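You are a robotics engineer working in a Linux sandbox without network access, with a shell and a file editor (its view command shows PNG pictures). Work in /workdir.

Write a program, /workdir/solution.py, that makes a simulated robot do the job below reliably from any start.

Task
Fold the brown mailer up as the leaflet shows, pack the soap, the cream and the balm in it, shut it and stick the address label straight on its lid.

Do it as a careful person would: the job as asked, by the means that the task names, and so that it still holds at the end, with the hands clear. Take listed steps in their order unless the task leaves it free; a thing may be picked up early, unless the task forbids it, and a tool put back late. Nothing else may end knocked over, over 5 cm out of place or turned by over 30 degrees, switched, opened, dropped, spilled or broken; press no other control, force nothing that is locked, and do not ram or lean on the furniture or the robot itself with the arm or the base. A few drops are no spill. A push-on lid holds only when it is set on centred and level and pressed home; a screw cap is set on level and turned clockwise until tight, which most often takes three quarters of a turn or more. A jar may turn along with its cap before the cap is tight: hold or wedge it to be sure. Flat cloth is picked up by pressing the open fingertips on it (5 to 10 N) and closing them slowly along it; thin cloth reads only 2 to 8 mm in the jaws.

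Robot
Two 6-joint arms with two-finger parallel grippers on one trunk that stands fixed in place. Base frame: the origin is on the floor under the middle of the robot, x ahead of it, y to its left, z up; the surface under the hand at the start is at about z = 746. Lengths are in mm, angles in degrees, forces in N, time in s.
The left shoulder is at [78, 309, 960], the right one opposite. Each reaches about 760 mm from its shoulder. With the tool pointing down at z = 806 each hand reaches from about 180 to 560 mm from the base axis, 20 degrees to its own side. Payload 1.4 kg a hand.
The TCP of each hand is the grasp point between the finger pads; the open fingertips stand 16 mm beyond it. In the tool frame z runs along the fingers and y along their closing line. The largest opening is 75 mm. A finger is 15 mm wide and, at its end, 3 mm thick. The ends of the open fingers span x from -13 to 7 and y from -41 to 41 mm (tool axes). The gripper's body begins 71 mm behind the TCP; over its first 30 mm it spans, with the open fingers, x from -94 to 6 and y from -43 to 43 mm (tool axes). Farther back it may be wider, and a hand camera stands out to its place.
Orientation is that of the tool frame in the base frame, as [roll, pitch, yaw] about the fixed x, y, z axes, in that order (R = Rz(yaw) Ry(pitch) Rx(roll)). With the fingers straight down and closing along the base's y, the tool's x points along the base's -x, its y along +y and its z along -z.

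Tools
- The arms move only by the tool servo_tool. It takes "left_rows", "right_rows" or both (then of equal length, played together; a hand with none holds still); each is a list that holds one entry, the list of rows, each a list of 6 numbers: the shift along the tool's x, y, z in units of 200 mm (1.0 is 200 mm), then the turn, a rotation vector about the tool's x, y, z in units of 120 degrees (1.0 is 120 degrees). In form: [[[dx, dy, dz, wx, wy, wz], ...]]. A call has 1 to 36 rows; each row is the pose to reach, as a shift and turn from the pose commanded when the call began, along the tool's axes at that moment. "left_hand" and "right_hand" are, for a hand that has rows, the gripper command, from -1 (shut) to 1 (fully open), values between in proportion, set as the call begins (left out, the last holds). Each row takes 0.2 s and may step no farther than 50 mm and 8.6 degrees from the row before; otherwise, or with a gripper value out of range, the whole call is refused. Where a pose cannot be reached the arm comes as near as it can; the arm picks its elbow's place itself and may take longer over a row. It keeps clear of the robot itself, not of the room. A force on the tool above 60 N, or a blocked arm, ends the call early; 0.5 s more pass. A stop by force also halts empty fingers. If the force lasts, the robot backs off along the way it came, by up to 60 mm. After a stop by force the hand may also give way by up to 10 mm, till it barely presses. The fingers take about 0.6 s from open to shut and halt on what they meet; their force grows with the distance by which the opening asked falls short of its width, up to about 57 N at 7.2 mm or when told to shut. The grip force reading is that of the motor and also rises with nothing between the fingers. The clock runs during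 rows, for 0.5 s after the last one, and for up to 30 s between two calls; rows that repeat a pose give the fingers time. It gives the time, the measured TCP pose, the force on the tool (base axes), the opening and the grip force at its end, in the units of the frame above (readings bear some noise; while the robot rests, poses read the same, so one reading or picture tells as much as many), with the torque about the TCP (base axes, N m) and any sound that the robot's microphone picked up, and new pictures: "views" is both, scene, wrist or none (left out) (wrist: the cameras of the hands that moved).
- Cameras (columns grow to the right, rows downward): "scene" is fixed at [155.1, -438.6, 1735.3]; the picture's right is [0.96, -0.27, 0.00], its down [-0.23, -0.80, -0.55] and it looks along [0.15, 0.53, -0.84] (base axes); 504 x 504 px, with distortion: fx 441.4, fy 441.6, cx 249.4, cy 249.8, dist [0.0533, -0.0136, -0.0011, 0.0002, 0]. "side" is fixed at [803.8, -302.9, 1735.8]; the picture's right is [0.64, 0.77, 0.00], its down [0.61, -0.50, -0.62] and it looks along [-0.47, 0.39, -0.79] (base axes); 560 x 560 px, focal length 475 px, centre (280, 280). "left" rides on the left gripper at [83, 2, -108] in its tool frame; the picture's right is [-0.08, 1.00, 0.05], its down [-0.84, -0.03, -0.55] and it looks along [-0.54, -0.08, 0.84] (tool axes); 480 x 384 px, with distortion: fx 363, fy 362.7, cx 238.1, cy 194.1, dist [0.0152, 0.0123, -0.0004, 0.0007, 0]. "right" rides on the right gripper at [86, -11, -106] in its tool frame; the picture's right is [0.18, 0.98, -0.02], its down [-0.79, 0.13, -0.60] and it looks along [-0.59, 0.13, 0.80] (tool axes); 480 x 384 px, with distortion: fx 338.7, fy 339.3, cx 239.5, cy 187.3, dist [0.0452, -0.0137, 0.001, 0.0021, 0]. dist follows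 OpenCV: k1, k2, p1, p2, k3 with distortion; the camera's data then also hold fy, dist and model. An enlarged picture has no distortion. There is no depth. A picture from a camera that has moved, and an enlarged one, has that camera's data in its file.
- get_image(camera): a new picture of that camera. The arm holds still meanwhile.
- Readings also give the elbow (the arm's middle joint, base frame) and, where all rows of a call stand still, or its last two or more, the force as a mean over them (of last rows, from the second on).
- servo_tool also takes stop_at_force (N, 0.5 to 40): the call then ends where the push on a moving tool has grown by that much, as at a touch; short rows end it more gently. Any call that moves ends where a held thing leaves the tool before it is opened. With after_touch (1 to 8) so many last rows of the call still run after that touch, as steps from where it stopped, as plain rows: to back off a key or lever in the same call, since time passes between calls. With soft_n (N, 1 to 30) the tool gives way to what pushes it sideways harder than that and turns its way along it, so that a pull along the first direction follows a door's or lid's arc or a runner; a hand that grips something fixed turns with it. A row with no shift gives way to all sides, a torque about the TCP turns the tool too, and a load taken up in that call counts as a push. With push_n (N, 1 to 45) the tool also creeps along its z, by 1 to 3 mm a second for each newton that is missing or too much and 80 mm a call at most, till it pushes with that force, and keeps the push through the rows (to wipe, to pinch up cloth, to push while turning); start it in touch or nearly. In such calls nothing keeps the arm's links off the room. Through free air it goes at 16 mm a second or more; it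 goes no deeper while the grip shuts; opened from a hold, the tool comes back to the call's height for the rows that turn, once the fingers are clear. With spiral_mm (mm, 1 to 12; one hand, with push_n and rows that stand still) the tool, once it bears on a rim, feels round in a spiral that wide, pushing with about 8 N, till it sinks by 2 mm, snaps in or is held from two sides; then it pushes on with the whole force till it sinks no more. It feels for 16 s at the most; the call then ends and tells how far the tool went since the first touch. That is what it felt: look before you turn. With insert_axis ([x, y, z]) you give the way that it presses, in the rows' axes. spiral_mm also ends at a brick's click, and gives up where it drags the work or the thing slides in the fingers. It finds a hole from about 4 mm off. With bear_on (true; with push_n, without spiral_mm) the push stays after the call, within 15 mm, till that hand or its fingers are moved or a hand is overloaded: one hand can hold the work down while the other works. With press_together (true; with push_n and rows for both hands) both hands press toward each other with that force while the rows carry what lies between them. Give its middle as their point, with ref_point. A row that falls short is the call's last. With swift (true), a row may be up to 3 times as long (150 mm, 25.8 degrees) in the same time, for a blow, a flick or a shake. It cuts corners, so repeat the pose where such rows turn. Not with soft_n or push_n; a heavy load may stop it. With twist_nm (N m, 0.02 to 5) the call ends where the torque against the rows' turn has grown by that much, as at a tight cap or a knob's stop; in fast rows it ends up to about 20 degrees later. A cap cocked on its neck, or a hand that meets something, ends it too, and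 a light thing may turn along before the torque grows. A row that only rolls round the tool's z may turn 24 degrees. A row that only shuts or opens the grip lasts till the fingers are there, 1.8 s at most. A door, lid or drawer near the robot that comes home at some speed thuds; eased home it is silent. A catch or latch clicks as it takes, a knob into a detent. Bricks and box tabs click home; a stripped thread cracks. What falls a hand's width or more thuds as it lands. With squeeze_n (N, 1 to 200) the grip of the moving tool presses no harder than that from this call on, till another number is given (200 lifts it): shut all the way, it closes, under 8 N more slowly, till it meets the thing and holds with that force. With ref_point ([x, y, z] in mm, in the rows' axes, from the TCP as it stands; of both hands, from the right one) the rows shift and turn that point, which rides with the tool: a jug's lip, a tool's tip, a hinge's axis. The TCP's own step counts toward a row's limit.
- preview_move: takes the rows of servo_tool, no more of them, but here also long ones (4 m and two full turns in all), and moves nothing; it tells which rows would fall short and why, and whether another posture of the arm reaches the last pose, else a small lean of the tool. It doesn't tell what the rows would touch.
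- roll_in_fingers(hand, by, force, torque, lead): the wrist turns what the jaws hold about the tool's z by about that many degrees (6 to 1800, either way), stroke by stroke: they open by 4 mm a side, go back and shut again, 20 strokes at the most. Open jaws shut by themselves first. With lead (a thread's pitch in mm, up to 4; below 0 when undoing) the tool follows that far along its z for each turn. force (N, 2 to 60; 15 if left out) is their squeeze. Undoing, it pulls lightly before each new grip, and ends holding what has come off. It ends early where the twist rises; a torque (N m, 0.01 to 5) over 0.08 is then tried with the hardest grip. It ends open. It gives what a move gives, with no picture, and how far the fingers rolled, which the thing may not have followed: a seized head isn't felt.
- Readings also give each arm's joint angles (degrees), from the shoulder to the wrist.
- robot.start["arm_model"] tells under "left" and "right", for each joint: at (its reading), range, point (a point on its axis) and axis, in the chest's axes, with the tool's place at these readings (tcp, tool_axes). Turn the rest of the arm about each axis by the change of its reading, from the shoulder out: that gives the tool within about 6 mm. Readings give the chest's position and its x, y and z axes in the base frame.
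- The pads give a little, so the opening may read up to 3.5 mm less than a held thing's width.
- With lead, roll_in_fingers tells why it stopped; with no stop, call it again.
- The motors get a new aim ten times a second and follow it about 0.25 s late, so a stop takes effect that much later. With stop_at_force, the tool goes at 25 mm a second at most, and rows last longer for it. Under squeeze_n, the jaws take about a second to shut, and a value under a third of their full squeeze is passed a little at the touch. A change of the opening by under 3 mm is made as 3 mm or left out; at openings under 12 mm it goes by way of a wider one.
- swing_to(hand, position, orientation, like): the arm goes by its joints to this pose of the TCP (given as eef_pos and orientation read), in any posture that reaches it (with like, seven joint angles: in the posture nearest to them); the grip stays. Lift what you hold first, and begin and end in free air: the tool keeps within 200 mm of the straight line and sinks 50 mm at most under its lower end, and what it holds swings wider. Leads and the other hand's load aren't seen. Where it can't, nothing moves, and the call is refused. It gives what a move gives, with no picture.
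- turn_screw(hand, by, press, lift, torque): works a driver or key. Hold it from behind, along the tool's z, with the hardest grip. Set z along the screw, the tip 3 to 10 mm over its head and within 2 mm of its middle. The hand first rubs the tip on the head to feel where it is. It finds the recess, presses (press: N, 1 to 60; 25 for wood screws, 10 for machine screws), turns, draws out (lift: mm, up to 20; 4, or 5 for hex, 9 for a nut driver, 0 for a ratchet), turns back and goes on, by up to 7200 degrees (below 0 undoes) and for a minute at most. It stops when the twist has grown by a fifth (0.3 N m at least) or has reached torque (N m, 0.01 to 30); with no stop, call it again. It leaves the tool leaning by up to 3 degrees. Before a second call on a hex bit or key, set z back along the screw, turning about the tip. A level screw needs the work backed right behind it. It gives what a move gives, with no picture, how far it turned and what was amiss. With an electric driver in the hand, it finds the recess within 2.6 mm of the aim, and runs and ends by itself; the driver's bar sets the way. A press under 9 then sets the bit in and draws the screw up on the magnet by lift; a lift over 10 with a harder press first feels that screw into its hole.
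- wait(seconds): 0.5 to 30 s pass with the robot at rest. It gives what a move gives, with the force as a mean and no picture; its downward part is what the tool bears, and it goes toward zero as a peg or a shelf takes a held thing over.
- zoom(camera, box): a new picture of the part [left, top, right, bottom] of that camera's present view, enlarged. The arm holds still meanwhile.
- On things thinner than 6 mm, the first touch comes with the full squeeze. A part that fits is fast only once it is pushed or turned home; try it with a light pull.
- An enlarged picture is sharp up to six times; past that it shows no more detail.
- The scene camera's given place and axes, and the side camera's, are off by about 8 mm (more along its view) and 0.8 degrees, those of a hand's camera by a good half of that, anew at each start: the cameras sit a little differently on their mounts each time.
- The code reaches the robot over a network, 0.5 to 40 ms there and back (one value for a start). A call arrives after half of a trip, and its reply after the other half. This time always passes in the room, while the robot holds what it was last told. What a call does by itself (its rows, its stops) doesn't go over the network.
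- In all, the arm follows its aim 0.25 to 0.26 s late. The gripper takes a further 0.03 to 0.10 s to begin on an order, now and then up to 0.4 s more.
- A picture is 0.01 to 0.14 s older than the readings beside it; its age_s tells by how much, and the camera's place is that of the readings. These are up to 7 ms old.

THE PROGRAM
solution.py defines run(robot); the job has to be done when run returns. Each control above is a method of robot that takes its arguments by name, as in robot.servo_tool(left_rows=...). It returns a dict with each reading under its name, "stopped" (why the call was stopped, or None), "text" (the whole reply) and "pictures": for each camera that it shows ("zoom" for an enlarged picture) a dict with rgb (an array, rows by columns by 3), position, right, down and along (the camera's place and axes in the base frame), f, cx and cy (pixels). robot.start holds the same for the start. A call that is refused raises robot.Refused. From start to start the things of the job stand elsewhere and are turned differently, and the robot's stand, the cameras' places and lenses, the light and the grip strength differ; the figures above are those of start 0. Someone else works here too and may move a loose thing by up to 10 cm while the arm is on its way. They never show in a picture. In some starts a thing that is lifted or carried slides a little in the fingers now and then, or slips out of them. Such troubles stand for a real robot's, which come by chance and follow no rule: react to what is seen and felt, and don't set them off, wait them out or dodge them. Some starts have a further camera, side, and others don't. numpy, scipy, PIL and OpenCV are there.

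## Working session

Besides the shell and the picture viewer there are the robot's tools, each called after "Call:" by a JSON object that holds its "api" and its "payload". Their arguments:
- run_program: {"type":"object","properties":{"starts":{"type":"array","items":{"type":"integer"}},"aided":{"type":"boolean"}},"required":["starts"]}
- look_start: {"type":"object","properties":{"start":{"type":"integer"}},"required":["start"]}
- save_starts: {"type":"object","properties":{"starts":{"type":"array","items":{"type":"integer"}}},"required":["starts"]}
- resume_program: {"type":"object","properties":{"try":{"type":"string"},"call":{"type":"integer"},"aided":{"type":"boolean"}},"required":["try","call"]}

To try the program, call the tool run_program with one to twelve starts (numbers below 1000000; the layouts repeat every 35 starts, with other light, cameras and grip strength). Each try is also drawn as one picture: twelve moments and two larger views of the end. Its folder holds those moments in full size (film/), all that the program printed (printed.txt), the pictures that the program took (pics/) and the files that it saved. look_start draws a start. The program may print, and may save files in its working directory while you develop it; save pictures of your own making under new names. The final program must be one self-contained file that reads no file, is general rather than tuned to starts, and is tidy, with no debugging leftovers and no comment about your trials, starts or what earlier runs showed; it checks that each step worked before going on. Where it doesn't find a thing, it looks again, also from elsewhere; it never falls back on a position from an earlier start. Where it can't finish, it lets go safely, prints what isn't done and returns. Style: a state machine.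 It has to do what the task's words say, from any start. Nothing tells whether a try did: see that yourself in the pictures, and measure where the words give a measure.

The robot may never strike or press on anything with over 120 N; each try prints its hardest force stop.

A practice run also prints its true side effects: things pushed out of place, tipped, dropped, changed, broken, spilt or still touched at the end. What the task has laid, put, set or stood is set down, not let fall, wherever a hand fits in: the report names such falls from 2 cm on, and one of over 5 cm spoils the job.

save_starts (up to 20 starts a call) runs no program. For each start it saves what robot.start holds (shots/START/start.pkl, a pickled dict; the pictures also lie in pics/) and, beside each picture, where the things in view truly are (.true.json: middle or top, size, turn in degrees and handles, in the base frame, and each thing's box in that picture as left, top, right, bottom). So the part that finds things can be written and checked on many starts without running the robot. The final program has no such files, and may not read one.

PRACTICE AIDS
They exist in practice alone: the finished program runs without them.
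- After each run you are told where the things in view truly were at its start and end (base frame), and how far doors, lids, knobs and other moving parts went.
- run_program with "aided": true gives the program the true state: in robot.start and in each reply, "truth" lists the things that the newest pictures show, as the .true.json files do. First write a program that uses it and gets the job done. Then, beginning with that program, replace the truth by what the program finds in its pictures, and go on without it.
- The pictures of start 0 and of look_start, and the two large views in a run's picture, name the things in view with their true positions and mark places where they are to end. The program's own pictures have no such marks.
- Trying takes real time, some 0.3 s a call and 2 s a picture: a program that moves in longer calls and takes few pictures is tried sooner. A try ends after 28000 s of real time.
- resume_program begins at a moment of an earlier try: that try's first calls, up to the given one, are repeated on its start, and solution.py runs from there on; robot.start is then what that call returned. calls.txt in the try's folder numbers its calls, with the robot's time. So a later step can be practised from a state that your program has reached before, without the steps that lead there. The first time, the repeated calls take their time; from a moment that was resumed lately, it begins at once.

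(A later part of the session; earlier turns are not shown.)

```bash
cd /workdir && free -m; cat /sys/fs/cgroup/memory.max /sys/fs/cgroup/memory.events 2>/dev/null; ls -la runs/089_start*/log.pkl; for s in 199 203 205; do ls -l --time-style=full-iso runs/089_start$s/ck_* | sort -k6,7 | tail -2; done; df -h /workdir | tail -1; cat src/z_dev.py
```

```text
               total        used        free      shared  buff/cache   available
Mem:            3984         351        3644          13         225        3633
Swap:              0           0           0
-rw-r--r-- 1 agent agent 126658080 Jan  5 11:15 runs/089_start196/log.pkl
-rw-r--r-- 1 agent agent 138610049 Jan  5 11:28 runs/089_start197/log.pkl
-rw-r--r-- 1 agent agent 105785865 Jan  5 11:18 runs/089_start198/log.pkl
-rw-r--r-- 1 agent agent 125490782 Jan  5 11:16 runs/089_start200/log.pkl
-rw-r--r-- 1 agent agent 196469174 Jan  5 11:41 runs/089_start201/log.pkl
-rw-r--r-- 1 agent agent 115821342 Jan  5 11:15 runs/089_start202/log.pkl
-rw-r--r-- 1 agent agent 114464914 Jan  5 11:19 runs/089_start204/log.pkl
-rw-r--r-- 1 agent agent 130560420 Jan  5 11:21 runs/089_start206/log.pkl
-rw-r--r-- 1 agent agent 113610067 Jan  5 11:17 runs/089_start207/log.pkl
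-rw-r--r-- 1 agent agent 31139 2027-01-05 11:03:46.369486166 +0000 runs/089_start199/ck_394.pkl
-rw-r--r-- 1 agent agent 31153 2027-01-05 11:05:49.367303806 +0000 runs/089_start199/ck_416.pkl
-rw-r--r-- 1 agent agent 30529 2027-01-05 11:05:07.955105631 +0000 runs/089_start203/ck_448.pkl
-rw-r--r-- 1 agent agent 30543 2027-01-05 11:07:00.986352037 +0000 runs/089_start203/ck_470.pkl
-rw-r--r-- 1 agent agent 31768 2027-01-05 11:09:25.884610576 +0000 runs/089_start205/ck_439.pkl
-rw-r--r-- 1 agent agent 31932 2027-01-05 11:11:25.219270741 +0000 runs/089_start205/ck_466.pkl
/dev/vda        252G  9.5G   72G  12% /

# ---------------------------------------------------------------- development only
import pickle, base64, zlib, time, traceback
np.set_printoptions(precision=1, suppress=True, linewidth=250)
DEV = dict(calls=0, log=[], notes=[], truth=None, clock=0)
def note(*a):
    if not ''.join(map(str, a)).strip(): return
    DEV['notes'].append('[%d %.0fs] ' % (DEV['calls'], DEV['clock']) + ' '.join('%.2f' % x if isinstance(x, float) else str(x) for x in a))
def trace(rig, tool, args, reply):
    DEV['calls'] += 1
    DEV['clock'] = reply.get('clock', DEV['clock'])
    if 'truth' in reply: DEV['truth'] = reply['truth']
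    odd = {k: v for k, v in reply.items() if v and not any(w in k for w in ('text', 'clock', 'stops so', 'stopped in', '_eef', '_orient', 'force', '_torque', '_grip', 'joint', 'elbow', 'chest', 'truth', 'pictures'))}
    if odd and tool not in ('zoom',): note('!!', odd)
    job = DEV.get('job')
    DEV['log'].append(dict(n=DEV['calls'], tool=tool, reply=reply, pose={h: a.pose for h, a in rig.arms.items()}, goal={h: a.goal for h, a in rig.arms.items()},
        aim={h: a.aim for h, a in rig.arms.items()}, eye={h: a.eye() for h, a in rig.arms.items()}, q={h: (a.q, a.slack, a.opening) for h, a in rig.arms.items()}, fixed={c: v.pose for c, v in rig.fixed.items()},
        place=getattr(job, 'place', None), angles=dict(getattr(job, 'angles', {})), wall=time.time()))
def tr(*names):
    out = []
    for t in DEV['truth'] or []:
        n = t['name'].replace('brown mailer ', '').replace(' wall', '').replace('left ', 'L').replace('right ', 'R')
        if 'now' in t and 'mailer' in t['name'] and (abs(t['now'] - DEV.setdefault('last', {}).get(n, 0)) > 1.5 or n in names):
            out.append('%s=%.0f' % (n, t['now'])); DEV['last'][n] = t['now']
        if n == 'brown mailer':
            b = 'box%s yaw%.0f tilt%s' % ([int(v) for v in t['centre']], t['yaw'] + 90, t['tilt'])
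            if b != DEV.get('lastbox'): out.append(b)
            DEV['lastbox'] = b
    return 'TRUE ' + ' '.join(sorted(out))
def lean_of(p):
    z = -p[:3, 2]; heading = math.degrees(math.atan2(z[1], z[0])); tilt = math.degrees(math.acos(np.clip(z[2], -1, 1)))
    x = rot(rot(EZ, heading) @ EY, -tilt) @ p[:3, 0]
    return '%.0f/%.0f/%.0f' % (heading, tilt, math.degrees(math.atan2(x[1], x[0])))
def true_angles():
    return {t['name'][13:].replace(' wall', '').replace('lid wing', 'wing').replace('tuck flap', 'tuck').replace('lid tuck', 'tuck'): t['now'] for t in DEV['truth'] or [] if 'now' in t and 'mailer' in t['name']}
def true_place(job):
    t = thing('brown mailer')
    if t: return job.W @ placed(*t['centre'][:2], t['yaw'] + 90, job.z0)
def anchor(job):
    t = thing('brown mailer')
    if t: job.z0 = t['centre'][2] - 1.5; job.W = job.place @ inv(placed(*t['centre'][:2], t['yaw'] + 90, job.z0))
def check(job, name, block):
    t = thing(name)
    if t and hasattr(job, 'W'):
        P = job.W @ placed(*t['centre'][:2], t['yaw'] + 90 * ('label' in name or 'board' in name), t['centre'][2])
        note('found', name, block.place[:2, 3], 'err', np.r_[(block.place - P)[:3, 3], wrap(heading_of(block.place) - heading_of(P), 180)], (np.sort(2 * block.half[:2]) - np.sort(t['size'][:2])) * ('label' not in name))
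    else: note('found', name, block.place[:3, 3], heading_of(block.place), 2 * block.half)
def st(job, tag, h, spot=TIP):
    a = job.arms[h]; m = inv(job.place)
    note(tag, h[0], 'at', apply(m @ a.pose, spot), 'err', apply(m @ a.pose, spot) - apply(m @ a.goal, spot), 'F', a.force, 'w', a.opening, tr())
def _freeze(o):
    if isinstance(o, View):
        return ('@View', {k: (v.shape if k == 'rgb' else v) for k, v in o.__dict__.items() if k not in ('layers', 'free')})
    if isinstance(o, Block): return ('@@', *o)
    if isinstance(o, Burden): return ('@#', *o)
    if isinstance(o, dict): return {k: _freeze(v) for k, v in o.items()}
    if isinstance(o, (list, tuple)): return type(o)(_freeze(v) for v in o)
    if globals().get(type(o).__name__) is type(o) and hasattr(o, '__dict__'):
        return ('@' + type(o).__name__, {k: _freeze(v) for k, v in o.__dict__.items() if k != 'robot'})
    return o
def _thaw(o):
    if isinstance(o, tuple) and len(o) == 3 and isinstance(o[0], str) and o[0] == '@#': return Burden(*o[1:])
    if isinstance(o, tuple) and len(o) == 3 and isinstance(o[0], str) and o[0] == '@@': return Block(*o[1:])
    if isinstance(o, tuple) and len(o) == 2 and isinstance(o[0], str) and o[0][0] == '@':
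        c = globals()[o[0][1:]]; x = c.__new__(c); x.__dict__.update({k: _thaw(v) for k, v in o[1].items()})
        if c is View: x.rgb = np.zeros(x.rgb, np.uint8)
        return x
    if isinstance(o, dict): return {k: _thaw(v) for k, v in o.items()}
    if isinstance(o, (list, tuple)): return type(o)(_thaw(v) for v in o)
    return o
def checkpoint(job, name):
    pickle.dump((DEV['calls'], _freeze(job.__dict__)), open('ck_%d.pkl' % DEV['calls'], 'wb'))
    note('== CHECKPOINT', name, tr())
def revive(cls, robot):
    if not CHECKPOINT:
        job = cls(robot)
    else:
        DEV['calls'], d = min((pickle.loads(zlib.decompress(base64.b64decode(c))) for c in CHECKPOINT.split()),
            key=lambda c: sum(np.abs(a[1]['q'] - np.array(robot.start[h + '_joint angles'])[JOINTS]).sum() for h, a in c[1]['rig'][1]['arms'].items()))
        job = cls.__new__(cls); job.__dict__.update(_thaw(d)); job.rig.robot = robot; job.arms = job.rig.arms; job.visits = Counter(job.visits)
    DEV['job'] = job
    for a in job.arms.values(): a.__dict__.setdefault('push', np.zeros(3)); a.__dict__.setdefault('load', [])
    for k, v in dict(seen_place=job.place, seen_angles=dict(job.angles), shaken=False, burdens={}, flaws=[], goods={n: b for n, b in job.obstacles.items() if n in CARTONS}, walls=[s for s in HANDS if job.angles.get(s + ' inner', 0) > 70]).items(): job.__dict__.setdefault(k, v)
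    return job
def snap(job, size=190, cams=('scene', 'side'), at=(30, 0, 40)):
    for c in cams:
        if c in job.rig.fixed: job.rig.close_up(c, apply(job.place, np.array(at) + size * np.r_[np.eye(3)[:2], -np.eye(3)[:2]]))
def run(robot):  # replaces the plain run
    t = time.time()
    import signal
    def bark(*a): raise RuntimeError('watchdog')
    signal.signal(signal.SIGVTALRM, bark); signal.setitimer(signal.ITIMER_VIRTUAL, 200 if "MOCK" in globals() else 1500, 5)
    signal.signal(signal.SIGALRM, bark); signal.setitimer(signal.ITIMER_REAL, 6000, 5)
    try:
        main(robot)
    except Exception:
        note(" | ".join(l.strip() for l in traceback.format_exc().split("\n") if l.strip(" ~^") and "File" not in l)[-420:])
    note('wall %.0f cpu %.0f' % (time.time() - t, time.process_time()))
    open('notes.txt', 'w').write('\n'.join(DEV['notes']) + '\n')
    pickle.dump(DEV['log'], open('log.pkl', 'wb'))
def begin_look(job):
    DEV['first'] = DEV['calls'] + 1; DEV['guess'] = job.place; DEV['t0'] = time.process_time()
def short(n): return n.replace('left ', 'L').replace('right ', 'R').replace(' ear', 'E')
def end_look(job, hand, panels, est):
    seen = {}; t = None; p = None
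    for e in DEV['log'][-60:]:
        if e['n'] >= DEV['first'] and e['reply'].get('pictures'):
            DEV['truth'] = e['reply'].get('truth'); seen.update(true_angles()); t = thing('brown mailer') or t
    if t is not None and hasattr(job, 'W'):
        p = job.W @ placed(*t['centre'][:2], t['yaw'] + 90, job.z0)
        if t['tilt'] >= 3 and job.angles['back'] < 20: seen['bottom'] = t['tilt']; seen['front'] = seen.get('front', t['tilt']) - t['tilt']; p = p @ frame(p=(DEPTH * (1 - math.cos(math.radians(t['tilt']))), 0, 0))
    DEV['log'][-1]['look2'] = dict(prior=dict(job.angles), former=dict(job.seen_angles), seen=seen, place=p, guess=job.place, first=DEV['first'], hand=hand, panels=panels, doubts=job.doubts(), state=job.state, got=est and (est.place, est.angles))
    if est is None: return
    A = est.angles; err = gap(p, est.place)[[0, 1, 5]] if p is not None else np.zeros(3)
    note('look', gap(DEV['guess'], est.place)[[0, 1, 5]], '%d%%/%d' % (100 * est.share(), len(est.sightings)), '' if est.sound else 'UNSOUND',
         ' '.join('%s %.0f(%.0f)' % (short(n), A[n], min(est.margins[n], 99)) for n in PANELS if abs(A[n] - job.seen_angles[n]) > 5 or abs(A[n] - job.angles[n]) > 5),
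         ' '.join('WRONG %s %.0f/%.0f' % (short(n), A[n], a) for n, a in seen.items() if abs(A[n] - a) > 5 + 7 * ('top' in n or 'inner' in n)), 'OFF %s' % err if np.abs(err).max() > 2.2 else '', '%.0fs' % (time.process_time() - DEV['t0']))
def draw(job, poses=None, angles=None, openings=None, name='/workdir/view/d.png', k=1.0):
    out = []; m = inv(job.place); angles = job.angles if angles is None else angles
    for ax in (np.array([[0, -1, 0], [-1, 0, 0]]), np.array([[0, -1, 0], [0, 0, -1]]), np.array([[-1, 0, 0], [0, 0, -1]])):
        im = np.full((420, 460, 3), 255, np.uint8); c = vec(230, 210 if ax[1, 0] else 390)
        P = lambda p: np.round(k * np.asarray(p) @ ax.T + c).astype(np.int32)
        for h, col in zip(HANDS, ((0, 0, 220), (220, 90, 0))):
            a = job.arms[h]; ce, ra, _ = body_spheres(a, (poses or {}).get(h, a.goal), (openings or {}).get(h, a.opening))
            for p, r in zip(P(apply(m, ce)), ra): cv2.circle(im, tuple(map(int, p)), max(1, int(k * r)), col, 1)
        for n, t in folded(angles).items(): cv2.polylines(im, [P(apply(t, np.c_[PANELS[n].outline, np.full(len(PANELS[n].outline), MID)]))], True, (0, 90, 0), 2)
        for pl, half in job.boxes():
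            cv2.polylines(im, [cv2.convexHull(P(apply(m @ pl, np.array([(x, y, z) for x in (1, -1) for y in (1, -1) for z in (1, -1)]) * half)))], True, (120, 120, 120), 1)
        out.append(im)
    cv2.imwrite(name, np.hstack(out))
def why(job, hand, pose, angles, opening=0.0, skip=()):
    arm = job.arms[hand]; q = arm.posture(pose)[0]; c, r, m = body_spheres(arm, pose, opening)
    t = job.arms[other(hand)]; tc, tr_, _ = body_spheres(t, t.goal, t.opening); big = r > 3
    card = {n: (card_distance(c[big], job.place, angles, [k for k in PANELS if k != n]) - r[big]).min() for n in PANELS if n not in skip}
    n = min(card, key=card.get)
    box = [int((box_distance(c, *b) - r).min()) for b in job.boxes()]
    return 'q%s margin %.0f plate %.0f table %.0f mate %.0f %s %.0f boxes %s' % (q.round().astype(int), m, plate_gap(arm, q, opening), (c[big, 2] - r[big]).min(), sphere_gap(c, r, tc, tr_), n, card[n], box)
def thing(name):
    for t in DEV['truth'] or []:
        if t['name'] == name: return t
def lab(name='address label'): return ' '.join(str(v) for k, v in (thing(name) or {}).items() if k not in ('name', 'box', 'size'))
def shots(job, p, size=90):
    for c in job.rig.fixed: job.rig.close_up(c, p + size * np.r_[np.eye(3), -np.eye(3)])
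def enter(job):
    if DEV.get('state') != job.state or job.shaken: checkpoint(job, ' '.join(job.state))
    DEV['state'] = job.state
    return job.state[:len(DEV.get('until', 'x'))] == DEV.get('until')
def failed(job, trouble):
    note('FAILURE', trouble, [f.name for f in traceback.extract_tb(trouble.__traceback__)[1:]]); DEV['fails'] = DEV.get('fails', 0) + 1
    if job.place is not None: shots(job, apply(job.place, (30, 0, 40)), 200)
    return DEV['fails'] > DEV.get('patience', 0)
```

```bash
cd /workdir && (dmesg 2>/dev/null | grep -i -E "oom|killed" | tail -5); cat tools/data.py; cat tools/sm; grep -l "log.pkl" tools/*
```

```text
"""offline access to logged pictures with the program's own classes"""
import sys,pickle,os,glob,numpy as np,json,time
sys.path.insert(0,'/workdir/tools')
from sheet import sheet
src='\n'.join(l for f in sorted(glob.glob('/workdir/src/[a-z]_*.py')) for l in open(f).read().split('\n') if not l.endswith('# DEV'))
open('/tmp/all.py','w').write(src); G={'__name__':'sol','CHECKPOINT':''}; exec(compile(src,'/tmp/all.py','exec'),G)
globals().update({k:v for k,v in G.items() if k!='__name__'}); thaw=G['_thaw']
def load(run): return pickle.load(open(glob.glob(f'/workdir/runs/{run}')[0]+'/log.pkl','rb'))
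def job_of(run,k=0,cls='Labeller'):
    f=sorted(glob.glob(f'/workdir/runs/{run}/ck_*.pkl'),key=lambda f:int(f.split('_')[-1][:-4]))[k]
    c=G.get('Job',G[cls]); job=c.__new__(c); job.__dict__.update(thaw(pickle.load(open(f,'rb'))[1])); job.arms=job.rig.arms; return job
def view_of(job,e):
    for h,a in job.arms.items(): a.q,a.slack,a.opening=e['q'][h]
    (c,p),=e['reply']['pictures'].items()
    if c in HANDS: return c,job.arms[c].view(p)
    v=View(p); c=min(e['fixed'],key=lambda k:np.linalg.norm(e['fixed'][k][:2,3]-v.pose[:2,3])); v.pose=job.rig.fixed[c].pose; return c,v
def pics(L): return [e for e in L if e['reply'].get('pictures')]
def all_truth(L):
    T={}
    for e in L:
        for t in e['reply'].get('truth',[]): T.setdefault(t['name'],t)
    return T
def work_from_true(job,T):
    m=T['brown mailer']; return job.place@inv(placed(*m['centre'][:2],m['yaw']+90,m['centre'][2]-1.5))
#!/usr/bin/env python3
"""one-screen digest of runs: sm RUNPREFIX"""
import sys,glob,re
for d in sorted(glob.glob('/workdir/runs/'+sys.argv[1]+'*')):
    out=[];state='';looks=0
    def flush():
        if looks>{'wing':2+('right' in state),'flap':2,'align':1,'roll':2,'peel':1}.get(state.split(' ')[0],1): out.append(f'{state} x{looks}')
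    for l in open(d+'/notes.txt'):
        m=re.match(r'\[(\d+) \d+s\] (.*)',l)
        if not m: continue
        n,t=m.groups()
        if t.startswith('== CHECK'):
            new=t[14:].split('TRUE')[0].strip()
            if new!=state: flush(); looks=0
            state=new
        elif t.startswith('look'):
            looks+=1
            w=re.findall(r'WRONG \S+ \S+|OFF \[.*?\]|UNSOUND',t)
            if w and '-w' in sys.argv: out.append(f'{n}:'+','.join(x.replace('WRONG ','') for x in w))
        elif t.startswith('FAILURE'): out.append(f'{n} {state}: !{t[8:].split("[")[0].strip()} <'+','.join(re.findall(r"'(\w+)'",t)[1:-1])+'>')
        elif t.startswith('lost'): out.append(f'{n} {t}')
        elif t.startswith('label off'): out.append(re.sub(' +',' ',t.split(']')[0]))
        elif t.startswith('!!') and ('crack' in t or 'thud' in t): out.append(f'{n} {state} {t[3:40]}')
        elif 'Error' in t: out.append(t[-200:])
    print(d[-3:],'|',' | '.join(out),'| END',state)
tools/data.py
tools/q.py
tools/ser.py
tools/show.py
tools/t1.py
tools/t12.py
tools/t2.py
tools/t4.py
tools/t5.py
tools/t6.py
tools/t9.py
```

```bash
cd /workdir && for s in 197 200; do echo == $s; tools/nn 089_start$s 'CHECKPOINT lid' 42 230; done
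```

```text
== 197
550 == lid lid=5
551 q[41 30 150 -74 131 7] margin 14 plate 57 table 20 mate 373 tuck 0 boxes [36, 468, 299, 305, 284, 281]
553 wing gripped l at [27.2 85.9 97.8] err [0. -0.3 -0.2] F [-0.6 -0.1 0.9] w 2.2 Ltop=77
555 swing 52 5 [0. 0. 0.] 0.1 r at [43. -1.3 203.1] err [3.9 -1.3 0.6] F [6.7 3.1 3.8] w 61.9 box[416, 33, 753] yaw0 tuck flap=53
556 swing 64 5 [-0.3 0.1 -0.] 0.0 r at [38.5 -0.8 194.7] err [3.9 -0.8 0.7] F [2.8 1.2 2.2] w 61.9 tuck flap=63
557 swing 77 5 [-0.6 0.2 -0.1] 0.0 r at [36.2 -0. 186.] err [4.7 -0. 2.3] F [2. 1. 5.4] w 61.9 tuck flap=74
558 swing 88 5 [-1. 0.2 -0.3] 0.0 r at [34.2 -0.6 177.1] err [3.4 -0.6 2.4] F [4.1 1.4 5.8] w 61.9 tuck flap=86
559 swing 98 5 [-1.3 0.2 -0.5] 0.0 r at [22.5 -0.6 159.4] err [-8.2 -0.6 -7.2] F [-0.8 0. 2.2] w 58.8 tuck flap=102
561 wing free l at [-21.8 86.1 107.8] err [0.1 0.9 0.3] F [1.5 -1.4 -0.3] w 26.0 box[426, 33, 753] yaw1 lid=10 tuck flap=96
564 swing 100 11 [-0.6 0.3 0.1] 3.7 r at [9.8 -1.7 150.5] err [-6.6 -1.7 -8.2] F [2.1 2. 2.8] w 58.8 back=91 box[422, 32, 753] yaw3 lid=15 tuck flap=99
565 swing 100 20 [-0.1 0.4 0.8] 1.4 r at [8.2 -0.1 148.5] err [1.2 -0.1 1.1] F [1.8 0.8 2.9] w 53.8 box[419, 34, 753] yaw3 tuck flap=102
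568 look [1.4 1.2 2.3] 76%/3 lid 17(56) tuck 108(20) WRONG tuck 108/102 WRONG Linner 90/102 WRONG Ltop 90/77 1s
568 glance False lid=16 tuck flap=102
568 shallow 2.93
569 swing 101 28 [-0.2 0.4 0.7] -1.6 r at [-0.8 0.2 142.] err [7. 0.2 1.1] F [2.7 2.1 3.1] w 47.0 box[415, 34, 753] yaw2 lid=23 tuck flap=107
570 swing 103 35 [-0.8 0.4 0.6] -1.6 r at [-11.4 0.1 133.7] err [7.1 0.1 2.7] F [1.7 1.5 2.] w 47.3 box[415, 34, 753] yaw3 lid=31
571 swing 106 42 [-1.3 0.4 0.4] -1.6 r at [-18.8 1.1 124.4] err [5.2 1.1 4.5] F [-0.3 -2. 4.2] w 47.3 box[416, 36, 753] yaw3 lid=38
574 look [0.9 3.6 2.2] 76%/3 lid 40(82) tuck 105(15) WRONG Linner 90/102 WRONG Ltop 90/77 1s
574 glance False lid=38 tuck flap=106
574 shallow 1.88
575 swing 111 48 [-1.7 0.3 0.] -0.8 r at [-23.2 3.2 114.6] err [2.3 3.2 5.8] F [-0.1 1. 4.] w 47.3 box[417, 40, 753] yaw3 lid=46
576 swing 115 53 [-1.9 0. -0.5] 1.7 r at [-33.1 3.4 99.5] err [-5.3 3.4 -1.2] F [-3. -2.1 5.2] w 47.3 box[419, 41, 753] yaw3 lid=57 tuck flap=99
577 swing 115 58 [-1.5 -0.3 -0.4] 2.8 r at [-36.6 2.6 88.7] err [-7.5 2.6 -4.8] F [-1.9 -0.6 5.8] w 47.3 box[420, 41, 753] yaw3 lid=64 tuck flap=97
578 swing 115 63 [-0.9 -0.5 0.] 3.7 r at [-38.9 2.4 81.3] err [-7.7 2.4 -4.7] F [-4.4 -0.1 4.4] w 47.6 box[422, 41, 753] yaw3 lid=69 tuck flap=94
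579 swing 100 67 [-0.3 -0.6 0.4] 3.5 r at [-38.8 -3. 76.7] err [1.7 -3. -3.] F [-1.6 0.1 2.9] w 59.6 box[421, 37, 753] yaw3
580 swing 100 71 [-0.4 -0.4 0.6] 1.1 r at [-43.8 -1. 75.2] err [-1.9 -1. -2.2] F [-3.3 -0.9 0.7] w 59.6 box[419, 37, 753] yaw3 lid=72 tuck flap=85
581 swing 100 76 [-0.2 -0.3 0.8] 0.6 r at [-48.5 -0.4 75.5] err [-0.8 -0.4 0.2] F [1.2 1.6 0.4] w 59.6 box[417, 37, 753] yaw2 lid=75 tuck flap=71
582 swing 100 83 [-0.2 -0.3 0.8] 0.6 r at [-52.2 0.4 70.7] err [-0.9 0.4 -0.8] F [-2.7 -2.5 1.3] w 59.6 box[417, 38, 753] yaw2 lid=82 tuck flap=61
583 pressed r at [-45.5 0.7 65.8] err [4.9 0.7 1.9] F [-3. -2.7 6.6] w 59.6 box[418, 38, 753] yaw2 lid=86 tuck flap=53
583 lid=86 tuck flap=53
584 pressed r at [-45.3 1.3 61.9] err [5. 1.3 1.7] F [-2.3 -2.4 13.1] w 59.6 box[418, 41, 753] yaw2 tuck flap=44
584 lid=87 tuck flap=44
588 off r at [-49.7 -0.2 129.5] err [0.7 -0.2 -0.6] F [0.3 -0.6 -2.2] w 59.6 box[419, 42, 753] yaw2 lid=54 tuck flap=54
588 lid=54 tuck flap=54
593 look [1.3 9. 1.8] 85%/3 lid 54(72) tuck 54(34) 2s
593 == reopen 
598 lid raised l at [76.6 66.9 174.7] err [1.4 2.9 -6.] F [-3.8 -0.8 0.2] w 0.0 Llid wing=86 Rinner=86 Rtop=94 box[420, 43, 753] yaw2 lid=-16 tuck flap=48
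607 == tuck box[418, 41, 753] yaw0
611 look [0.3 -0.3 -1.9] 82%/3 lid -4(99) 2s
611 == lid lid=-1
614 wing gripped l at [30.2 89.3 99.3] err [-0.4 1.4 -2.1] F [-0.7 0.2 1.6] w 2.2 back=89 box[418, 42, 753] yaw0
616 swing 56 0 [0. 0. 0.] -0.4 r at [49.5 -2.6 200.5] err [4. -2.6 -2.9] F [8. 3.9 2.5] w 61.3 Llid wing=88 box[417, 43, 753] yaw0 tuck flap=68
== 200
483 == lid box[380, 14, 761] yaw-1 lid=1 tuck flap=46
486 wing gripped l at [32.2 90.4 98.5] err [0.8 -0.2 -1.9] F [-0.8 0.3 1.1] w 2.0 Llid wing=81 box[381, 14, 761] yaw-1
488 swing 52 1 [0. 0. 0.] 0.8 r at [53.4 -1.7 205.8] err [2.1 -1.7 0.4] F [5.6 3.2 2.9] w 62.1 box[381, 14, 762] yaw-1 tuck flap=56
489 swing 64 1 [-0.2 0.1 -0.] 0.8 r at [50.9 -0.7 197.8] err [4.4 -0.7 0.6] F [2.2 1.6 3.1] w 62.1 tuck flap=66
490 swing 77 1 [-0.5 0.2 -0.1] 0.8 r at [47.4 -0.7 187.8] err [4.7 -0.7 0.5] F [2.2 0.6 2.9] w 62.1 tuck flap=79
491 swing 88 1 [-0.9 0.3 -0.1] 0.8 r at [46.3 -0.7 180.9] err [5. -0.7 2.4] F [0.3 0.2 3.6] w 61.8 tuck flap=88
492 swing 98 1 [-1.3 0.3 -0.3] 0.8 r at [45.7 -0.6 171.4] err [5.3 -0.6 1.1] F [3. -1.1 4.9] w 58.9 box[381, 14, 761] yaw-1 tuck flap=102
494 wing free l at [-16.8 96.8 112.2] err [0.9 -1.1 1.5] F [1.4 0.5 0.9] w 26.1 lid=4 tuck flap=99
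498 swing 100 11 [-1.7 0.4 -0.4] -0.3 r at [11.6 -0.8 152.2] err [-10.9 -0.8 -6.5] F [5.8 2.1 2.9] w 58.9 back=91 lid=10 tuck flap=104
499 swing 100 20 [-0.8 0.4 0.1] -0.3 r at [7.9 -0.8 149.1] err [1.2 -0.8 1.5] F [2.1 -0.3 3.7] w 54.2 box[380, 14, 761] yaw-2 lid=13 tuck flap=107
502 look [-1. 0.4 -0.4] 75%/3 lid 16(29) tuck 106(25) 1s
502 glance False lid=13 tuck flap=107
502 shallow 1.58
503 swing 101 28 [-0.9 0.5 0.] -1.7 r at [-0.7 -0.2 141.6] err [6. -0.2 1.4] F [2. -0.1 3.4] w 47.3 box[375, 15, 761] yaw-2 lid=19 tuck flap=115
504 swing 103 35 [-1.4 0.5 -0.1] -1.8 r at [-5.4 0.1 136.1] err [10.2 0.1 5.5] F [-0.8 -3.4 4.5] w 47.0 box[374, 15, 761] yaw-2 lid=22 tuck flap=119
505 swing 106 42 [-2.2 0.6 -0.5] 0.2 r at [-8.8 1.7 132.6] err [14.5 1.7 12.9] F [3. 1.4 5.6] w 47.3 Linner=98 box[372, 15, 761] yaw-2 tuck flap=126
508 look [-7.8 1.3 -0.2] 52%/3 UNSOUND lid 54(7) tuck 105(5) WRONG tuck 105/126 WRONG lid 54/22 12s
508 glance True lid=22 tuck flap=126
509 FAILURE the tuck has not curled ['state_lid', 'shut_lid']
516 == lid Llid wing=83 box[375, 10, 761] yaw5
520 look [-6.5 -3.5 6.7] 82%/3 lid 9(99) tuck 57(99) 2s
520 q[61 22 165 -82 148 16] margin 6 plate -12 table 18 mate 328 left top 34 boxes [9, 478, 381, 334, 312, 271]
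520 FAILURE the left hand has no room for its move ['state_lid', 'shut_lid', 'hold_lid', 'choose']
526 == lid 
530 look [0.5 0.3 -0.1] 83%/3 2s
531 q[63 33 164 -98 151 11] margin -10 plate -1 table 5 mate 326 left top 30 boxes [0, 474, 381, 332, 311, 271]
531 FAILURE the left hand has no room for its move ['state_lid', 'shut_lid', 'hold_lid', 'choose']
537 == lid 
541 look [-0.4 -0.3 0.] 81%/3 2s
541 q[62 33 165 -99 150 10] margin -11 plate -1 table 5 mate 329 left top 29 boxes [0, 476, 382, 333, 311, 271]
541 FAILURE the left hand has no room for its move ['state_lid', 'shut_lid', 'hold_lid', 'choose']
547 == lid 
551 look [0.5 0.2 0.] 84%/3 2s
552 q[63 33 164 -97 152 11] margin -9 plate -1 table 5 mate 324 left top 30 boxes [0, 474, 381, 332, 310, 272]
552 FAILURE the left hand has no room for its move ['state_lid', 'shut_lid', 'hold_lid', 'choose']
554 wall 2078 cpu 111
```

```bash
cd /workdir && cat > tools/lid.py <<'E'
"""compact lid trace: lid.py RUNGLOB"""
import sys,glob,re
for d in sorted(sum((glob.glob('/workdir/runs/'+a) for a in sys.argv[1:]),[])):
    try: L=open(d+'/notes.txt').read().split('\n')
    except FileNotFoundError: continue
    S={}; out=[]; on=False
    for l in L:
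        t=l.split('TRUE')[-1] if 'TRUE' in l else ''
        for k,v in re.findall(r'(lid wing|tuck flap|(?<![LR])lid|front|back)=(-?\d+)',t): S[k]=int(v)
        m=re.search(r'box\[(-?\d+), (-?\d+), (\d+)\] yaw(-?\d+)',t)
        if m: S['box']=m.groups()
        m=re.match(r'\[(\d+) \d+s\] (swing \d+ -?\d+|pressed|off |wing free l|FAILURE.{25}|== CHECKPOINT (lid|reopen|peel))',l)
        if not m: continue
        k=m.group(2)
        if 'CHECK' in k: on='lid' in k; out.append(f"\n  {m.group(1)} {k[14:]} box{S['box'][0]},{S['box'][1]},y{S['box'][3]} front{S.get('front')} back{S.get('back')}:")
        elif on: out.append(('' if k.startswith('swing') else k[:33]+' ')+f"{S.get('tuck flap')}/{S.get('lid')}")
    print(d[-12:],' '.join(out))
E
python3 tools/lid.py '089*' '082*' '080*' '087*' '088*' | grep -v "^ *$" | cut -c1-330
```

```text
080_start176 
  424 lid box394,26,y0 front91 back90: 52/22 44/32 44/44 44/53 44/61 44/70 44/78 44/86 41/86 41/84 41/86 41/86 41/86 39/86 pressed 36/86 pressed 32/87 off  35/57 FAILURE the mailer cannot be mad 35/57 
  491 lid box359,38,y1 front91 back90: FAILURE the mailer cannot be mad 35/57 
  529 lid box359,38,y1 front91 back90: FAILURE the mailer cannot be mad 35/57
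080_start177 
080_start178 
080_start179 
  430 lid box388,41,y2 front89 back90: 81/10 96/12 104/16 104/22 104/32 104/42 104/49 104/56 107/62 107/67 107/67 104/69 98/80 94/85 pressed 88/92 pressed 88/92 off  88/92 
  463 peel box393,42,y4 front89 back90: 
  473 peel box393,42,y4 front89 back90: 
  487 peel box393,42,y4 front89 back90:
080_start180 
  479 lid box381,27,y-2 front90 back89: 80/9 96/12 112/12 122/14 122/23 122/30 122/37 128/43 128/49 128/54 128/54 119/67 107/75 100/82 pressed 93/88 pressed 93/92 off  90/89 
  513 peel box371,37,y-1 front89 back89:
080_start181 
  420 lid box388,28,y2 front90 back90: 82/10 94/13 107/13 107/18 107/26 107/34 109/43 109/51 109/57 109/62 109/62 104/68 100/78 95/84 pressed 88/92 pressed 88/92 off  88/92 
  453 peel box391,26,y2 front90 back91:
080_start182 
  420 lid box388,21,y0 front90 back91: FAILURE a move of the left hand  78/8 
  434 lid box307,-144,y-8 front90 back91: FAILURE the left hand has no roo 45/1 
  460 lid box307,-144,y-8 front90 back91: FAILURE the left hand has no roo 45/1
080_start183 
  433 lid box389,26,y-1 front90 back90: 87/12 95/13 100/16 103/23 106/29 108/39 111/47 111/54 113/59 113/63 113/63 104/69 104/71 97/82 pressed 88/92 pressed 88/92 off  88/92 
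  466 peel box389,27,y-1 front90 back90:
082_start184 
  424 lid box378,23,y0 front88 back90: 54/8 66/12 76/12 86/14 98/16 102/25 102/32 102/40 105/48 105/55 105/60 107/66 107/66 104/68 102/74 96/83 pressed 88/92 pressed 88/92 off  88/92 
  459 peel box380,20,y-1 front88 back90:
082_start185 
  485 lid box375,32,y-1 front90 back89: 56/7 67/10 81/10 94/13 103/17 109/22 109/28 114/35 114/42 116/49 116/54 116/60 116/60 107/66 102/73 96/83 pressed 88/91 pressed 88/91 off  88/91 
  521 peel box373,32,y-1 front90 back91:
082_start186 
082_start187 
082_start188 
  456 lid box388,51,y0 front89 back91: 54/7 65/11 76/11 78/11 78/11 81/17 81/23 81/32 47/66 58/84 77/81 85/77 85/75 79/75 70/75 62/77 pressed 44/87 pressed 37/87 off  40/54 52/63 61/67 67/67 67/69 67/76 67/81 70/81 70/83 71/83 71/83 71/83 71/83 61/86 40/88 40/88 FAILURE a move of the right and  40/88 
  526 lid box416,77,y11 front91 back91: FAILURE there is no free way for 48/85 
  534 lid box419,76,y11 front91 back91: FAILURE the right hand has no ro 48/85
082_start189 
082_start190 
  438 lid box403,41,y0 front90 back89: 47/4 44/4 44/4 44/4 44/4 44/12 44/8 44/12 44/14 44/14 44/14 44/14 44/14 44/14 44/14 44/14 pressed 44/14 pressed 44/14 off  32/14 FAILURE the mailer cannot be mad 32/14 
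  507 lid box254,38,y0 front90 back89: FAILURE the mailer cannot be mad 32/14 
  545 lid box254,38,y0 front90 back89: FAILURE the mailer cannot be mad 32/14
082_start191 
082_start192 
  442 lid box394,31,y0 front90 back91: 54/7 65/12 75/12 85/14 92/16 99/24 101/32 101/40 105/50 105/60 105/64 105/69 105/69 105/69 103/69 101/76 pressed 88/91 pressed 88/91 off  88/91 
  477 peel box389,26,y0 front90 back91: 
  508 peel box393,25,y45 front90 back91: 
  542 peel box393,25,y45 front90 back91:
082_start193 
  433 lid box385,15,y0 front89 back90: 54/8 65/12 79/14 91/18 99/24 104/30 106/37 106/45 107/53 110/59 110/63 112/68 109/68 104/70 104/72 96/83 pressed 88/92 pressed 88/92 off  88/92 
  468 peel box386,18,y-1 front89 back90:
082_start194 
  424 lid box392,5,y0 front89 back90: 55/8 65/12 79/12 90/15 99/18 101/26 104/34 104/41 109/47 110/54 110/59 110/64 110/64 104/67 102/74 96/84 pressed 88/91 pressed 88/91 off  88/92 
  459 peel box392,6,y0 front89 back90:
082_start195 Traceback (most recent call last):
  File "/workdir/tools/lid.py", line 15, in <module>
    if 'CHECK' in k: on='lid' in k; out.append(f"\n  {m.group(1)} {k[14:]} box{S['box'][0]},{S['box'][1]},y{S['box'][3]} front{S.get('front')} back{S.get('back')}:")
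                                                                               ~^^^^^^^
KeyError: 'box'
```

```bash
cd /workdir && sed -i "s/S={}; out/S={'box':'????'}; out/" tools/lid.py && python3 tools/lid.py '089*' '087*' '088*' | grep -v "^ *$" | grep -v " peel " | cut -c1-260
```

```text
087_start188 
  456 lid box?,?,y? frontNone backNone: 55/6 66/10 78/10 91/13 102/15 109/20 109/28 109/35 109/43 109/50 109/56 109/62 109/62 102/72 97/82 93/87 pressed 88/92 pressed 88/92 off  88/92 
088_start190 
  438 lid box?,?,y? frontNone backNone: 53/10 65/13 77/15 77/25 77/34 79/41 79/49 79/58 79/65 82/72 86/75 86/75 86/75 81/78 71/80 62/80 pressed 48/86 pressed 48/86 off  48/54 
  476 reopen box416,41,y3 front91 back91: 
  488 reopen box416,49,y2 front91 back91: 
  504 reopen box419,58,y2 front91 back91:
089_start196 
  458 lid box399,18,y-1 front90 back91: 54/1 65/1 77/1 88/1 101/1 wing free l 98/4 100/16 103/16 108/27 108/34 108/41 108/50 104/59 106/62 106/67 106/63 104/63 100/76 92/87 pressed 88/92 pressed 88/92 off  88/92 
089_start197 
  550 lid box417,33,y0 front90 back90: 53/5 63/5 74/5 86/5 102/5 wing free l 96/10 99/15 102/15 107/23 107/31 107/38 106/46 99/57 97/64 94/69 94/69 85/72 71/75 61/82 pressed 53/86 pressed 44/86 off  54/54 
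  593 reopen box419,42,y2 front90 back91: 
  611 lid box418,41,y0 front90 back91: 68/-1 75/-1 87/-1 95/-1 100/-1 wing free l 77/18 74/32 77/36 79/40 79/47 81/52 84/58 84/64 85/67 85/71 81/68 67/73 61/78 60/85 pressed 49/85 pressed 42/86 off  49/54 
  662 reopen box443,-24,y-4 front90 back91: 
  680 lid box441,-23,y-5 front90 back91: 
  680 reopen box441,-23,y-5 front90 back91: 
  696 lid box413,27,y-1 front90 back89: 65/-4 75/-4 87/-4 96/-4 105/-4 wing free l 80/18 76/30 76/34 79/38 79/44 79/50 82/56 82/61 84/66 84/70 78/70 64/74 61/78 59/85 pressed 50/85 pressed 42/86 off  49/54
089_start198 
  471 lid box393,17,y-2 front90 back90: 54/1 66/1 80/1 88/1 98/1 wing free l 98/5 98/16 102/16 110/26 110/34 110/40 109/48 109/56 109/62 109/67 105/65 105/65 105/69 96/83 pressed 88/91 pressed 88/91 off  88/92 
089_start200 
  483 lid box380,14,y-1 front90 back89: 56/1 66/1 79/1 88/1 102/1 wing free l 99/4 104/10 107/13 115/19 119/22 126/22 FAILURE the tuck has not curled  126/22 
  516 lid box375,10,y5 front90 back91: FAILURE the left hand has no roo 126/22 
  526 lid box375,10,y5 front90 back91: FAILURE the left hand has no roo 126/22 
  537 lid box375,10,y5 front90 back91: FAILURE the left hand has no roo 126/22 
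  547 lid box375,10,y5 front90 back91: FAILURE the left hand has no roo 126/22
089_start201 
  485 lid box398,17,y0 front89 back91: 55/1 65/1 76/1 87/1 99/1 wing free l 92/5 95/16 98/16 100/27 100/34 104/43 106/49 109/56 109/61 112/64 107/49 107/46 104/42 106/34 pressed 106/28 pressed 106/30 off  74/13 FAILURE the mailer cannot be mad 74/13 
  564 lid box207,-361,y242 front89 back91: FAILURE the mailer cannot be mad 65/-9 
  604 lid box209,-363,y241 front89 back91: FAILURE the mailer cannot be mad 65/-4 
  643 lid box277,-372,y233 front89 back91: FAILURE the mailer cannot be mad -1/-2 
  681 lid box278,-370,y233 front89 back91: FAILURE the mailer cannot be mad 2/-4
089_start202 
089_start204 
  443 lid box404,30,y1 front90 back91: 56/1 66/1 80/1 91/1 103/1 wing free l 98/6 101/16 101/22 109/27 109/34 109/41 108/47 108/52 108/58 108/63 108/58 104/58 61/84 55/85 pressed 52/85 pressed 44/86 off  54/54 
  486 reopen box405,40,y-1 front90 back91: 
  504 lid box405,40,y-1 front90 back91: 66/-2 76/-2 86/-2 97/-2 104/-2 wing free l 100/3 97/22 97/27 100/33 100/40 104/46 106/52 109/58 109/63 111/67 105/67 105/62 103/70 96/83 pressed 88/92 pressed 88/92 off  88/92 
089_start206 
  515 lid box372,-75,y0 front90 back90: 
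  515 reopen box372,-75,y0 front90 back90: 
  532 lid box379,-8,y0 front90 back90: 57/2 69/2 79/2 93/2 105/2 wing free l 99/8 99/17 99/21 104/30 104/37 104/44 104/50 107/56 107/61 107/66 105/66 105/66 105/70 97/82 pressed 88/91 pressed 88/91 off  88/91 
089_start207 
  440 lid box402,44,y-1 front90 back91: 52/1 64/1 77/1 85/1 100/1 wing free l 97/5 104/11 104/18 113/23 113/30 113/37 113/43 113/50 113/56 111/62 105/62 105/68 98/80 93/87 pressed 88/92 pressed 88/92 off  88/92 
```

```bash
cd /workdir && sed -n 1,135p src/b_card.py
```

```text
from a_kin import *  # DEV


# ---------------------------------------------------------------- the mailer's shape
# Mailer frame: origin on the table under the middle of the bottom, x toward the lid,
# y to the left, z up. Lengths are those of the die cut.

THICK = 3.0
MID = THICK / 2
DEPTH, WIDTH, HEIGHT = 56.5, 98.3, 63.0
LID_AT, TUCK_AT, TUCK_END = 119.4, 227.8, 284.4
EAR_AT, EAR_END = 95.0, 147.5
TOP_AT, INNER_AT, INNER_END = 161.4, 168.1, 229.5
WING_AT, WING_END = 86.7, 141.1
SIGN = {"left": 1, "right": -1}


class Panel:
    """A stiff part of the blank. Its rim lists (x, y, cut): cut marks the edge to the next corner."""

    def __init__(self, parent, point, axis, rim, holes=()):
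        self.parent, self.point, self.axis = parent, vec(*point, MID), np.array(axis, float)
        self.outline = np.array([c[:2] for c in rim], float)
        places, normals = [], []
        for loop, way in [(rim, 1)] + [(hole, -1) for hole in holes]:
            xy = np.array([c[:2] for c in loop], float)
            nxt = np.roll(xy, -1, 0)
            way *= np.sign((xy[:, 0] * nxt[:, 1] - xy[:, 1] * nxt[:, 0]).sum())
            for a, b, corner in zip(xy, nxt, loop):
                length = np.linalg.norm(b - a)
                count = max(1, int((length - 3) / 4))
                if corner[2] and length > 4:
                    for s in (np.arange(count) - (count - 1) / 2) * 4 / length + 0.5:
                        places.append([*(a + s * (b - a)), MID])
                        normals.append(way * vec(b[1] - a[1], a[0] - b[0], 0) / length)
        self.places, self.normals = np.reshape(places, (-1, 3)), np.reshape(normals, (-1, 3))
        self.corner = self.outline.min(0) - 2
        cover = np.ones((np.ptp(self.outline, axis=0)[::-1] + 5).astype(int), np.uint8)
        cv2.fillPoly(cover, [np.round((self.outline - self.corner) * 8).astype(np.int32)], 0, shift=3)
        self.beside = ndimage.distance_transform_edt(cover) - ndimage.distance_transform_edt(1 - cover)

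    def outside(self, xy):
        """How far points in the panel's plane lie beyond its rim; negative within."""
        within = np.clip(xy - self.corner, 0, np.array(self.beside.shape[::-1]) - 1)
        i = np.round(within).astype(int)
        return self.beside[i[..., 1], i[..., 0]] + np.linalg.norm(xy - self.corner - within, axis=-1)

    def covers(self, xy):
        return self.outside(xy) < 0


def die_cut():
    def both(half):
        back = [(x, -y, half[i - 1][2] if i else 0) for i, (x, y, _) in enumerate(half)]
        return half + back[::-1]

    slots = [[(a * 17.7, b * 89.6, 1), (a * 41.3, b * 89.6, 1), (a * 41.3, b * 94.1, 1), (a * 17.7, b * 94.1, 1)]
             for a in (1, -1) for b in (1, -1)]
    panels = {
        "bottom": Panel(None, (-DEPTH, 0), -EY, both([(-DEPTH, WIDTH, 0), (DEPTH, WIDTH, 0)]), slots),
        "front": Panel(None, (-DEPTH, 0), EY, both(
            [(-DEPTH, 95.7, 0), (-119.1, 95.7, 1), (-119.1, 11, 1), (-113.6, 9.5, 1), (-109.6, 5.5, 1),
             (-108.1, 0.1, 1)])),
        "back": Panel("bottom", (DEPTH, 0), -EY, both([(DEPTH, 95.7, 0), (LID_AT, 95.7, 0)])),
        "lid": Panel("back", (LID_AT, 0), -EY, both(
            [(LID_AT, 87.7, 0), (220.7, 87.7, 1), (228.4, 87.7, 1), (228.4, 82.7, 0)])),
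        "tuck": Panel("lid", (TUCK_AT, 0), -EY, both(
            [(TUCK_AT, 82.7, 1), (264.4, 82.7, 1), (272.1, 81.2, 1), (278.5, 76.8, 1), (282.9, 70.4, 1),
             (TUCK_END, 62.7, 1)])),
    }
    ear = [(59.4, EAR_AT, 1), (59.4, 144, 1), (62.6, EAR_END, 1), (101.3, EAR_END, 1), (115.1, 122.8, 1),
           (116.9, EAR_AT, 0)]
    for side, s in SIGN.items():
        for name, parent, at, rim in (
            ("outer", "bottom", WIDTH, [(-56.5, WIDTH, 1), (-57.7, 104, 1), (-57.7, 162.2, 0), (57.7, 162.2, 1),
                                        (57.7, 104, 1), (56.5, WIDTH, 0)]),
            ("top", side + " outer", TOP_AT, [(-53.7, TOP_AT, 1), (-53.6, INNER_AT, 0), (53.6, INNER_AT, 1),
                                              (53.7, TOP_AT, 0)]),
            ("inner", side + " top", INNER_AT, [
                (-53.6, INNER_AT, 1), (-50.7, INNER_END, 1), (-40.5, INNER_END, 0), (-38.5, 232.5, 0),
                (-20.5, 232.5, 0), (-18.5, INNER_END, 1), (18.5, INNER_END, 0), (20.5, 232.5, 0), (38.5, 232.5, 0),
                (40.5, INNER_END, 1), (50.7, INNER_END, 1), (53.6, INNER_AT, 0)]),
            ("front ear", "front", EAR_AT, [(-x, y, cut) for x, y, cut in ear]),
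            ("back ear", "back", EAR_AT, ear),
            ("wing", "lid", WING_AT, [(121.4, WING_AT, 1), (123.9, 98, 1), (130.6, 110, 1), (141.2, 122.2, 1),
                                      (153.7, 132.2, 1), (167.9, WING_END, 1), (202.9, WING_END, 1),
                                      (221.2, WING_AT, 0)]),
        ):
            panels[f"{side} {name}"] = Panel(parent, (0, s * at), s * EX, [(x, s * y, cut) for x, y, cut in rim])
    return panels


PANELS = die_cut()


def folded(angles):
    """Pose of each panel in the mailer frame. Bottom and front wall both swing up from the table, about one crease."""
    poses = {}
    for name, p in PANELS.items():
        poses[name] = poses.get(p.parent, np.eye(4)) @ hinge(p.point, p.axis, angles.get(name, 0.0))
    return poses


def cut_edges(angles):
    """Points along all cut edges with their outward normals and their panels' normals."""
    poses = folded(angles)
    places = np.vstack([apply(poses[n], p.places) for n, p in PANELS.items()])
    normals = np.vstack([p.normals @ poses[n][:3, :3].T for n, p in PANELS.items()])
    faces = np.vstack([np.tile(poses[n][:3, 2], (len(p.places), 1)) for n, p in PANELS.items()])
    return places, normals, faces


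EDGE_OWNER = np.concatenate([[n] * len(p.places) for n, p in PANELS.items()])


def in_sight(angles, places, owners, eye):
    """Which points no other panel hides from the eye."""
    seen = np.ones(len(places), bool)
    for name, t in folded(angles).items():
        back = inv(t)
        a, b = apply(back, places), apply(back, eye)
        s = (MID - a[:, 2]) / (b[2] - a[:, 2] + 1e-9)
        cross = a + s[:, None] * (b - a)
        seen &= ~((s > 0) & (s < 1) & (np.abs(a[:, 2] - MID) > MID + 0.2) & (owners != name)
                  & PANELS[name].covers(cross[:, :2]))
    return seen


# ---------------------------------------------------------------- pictures

class View:
    """A picture with its camera."""

    def __init__(self, picture):
        self.rgb = np.asarray(picture["rgb"], np.uint8)
```

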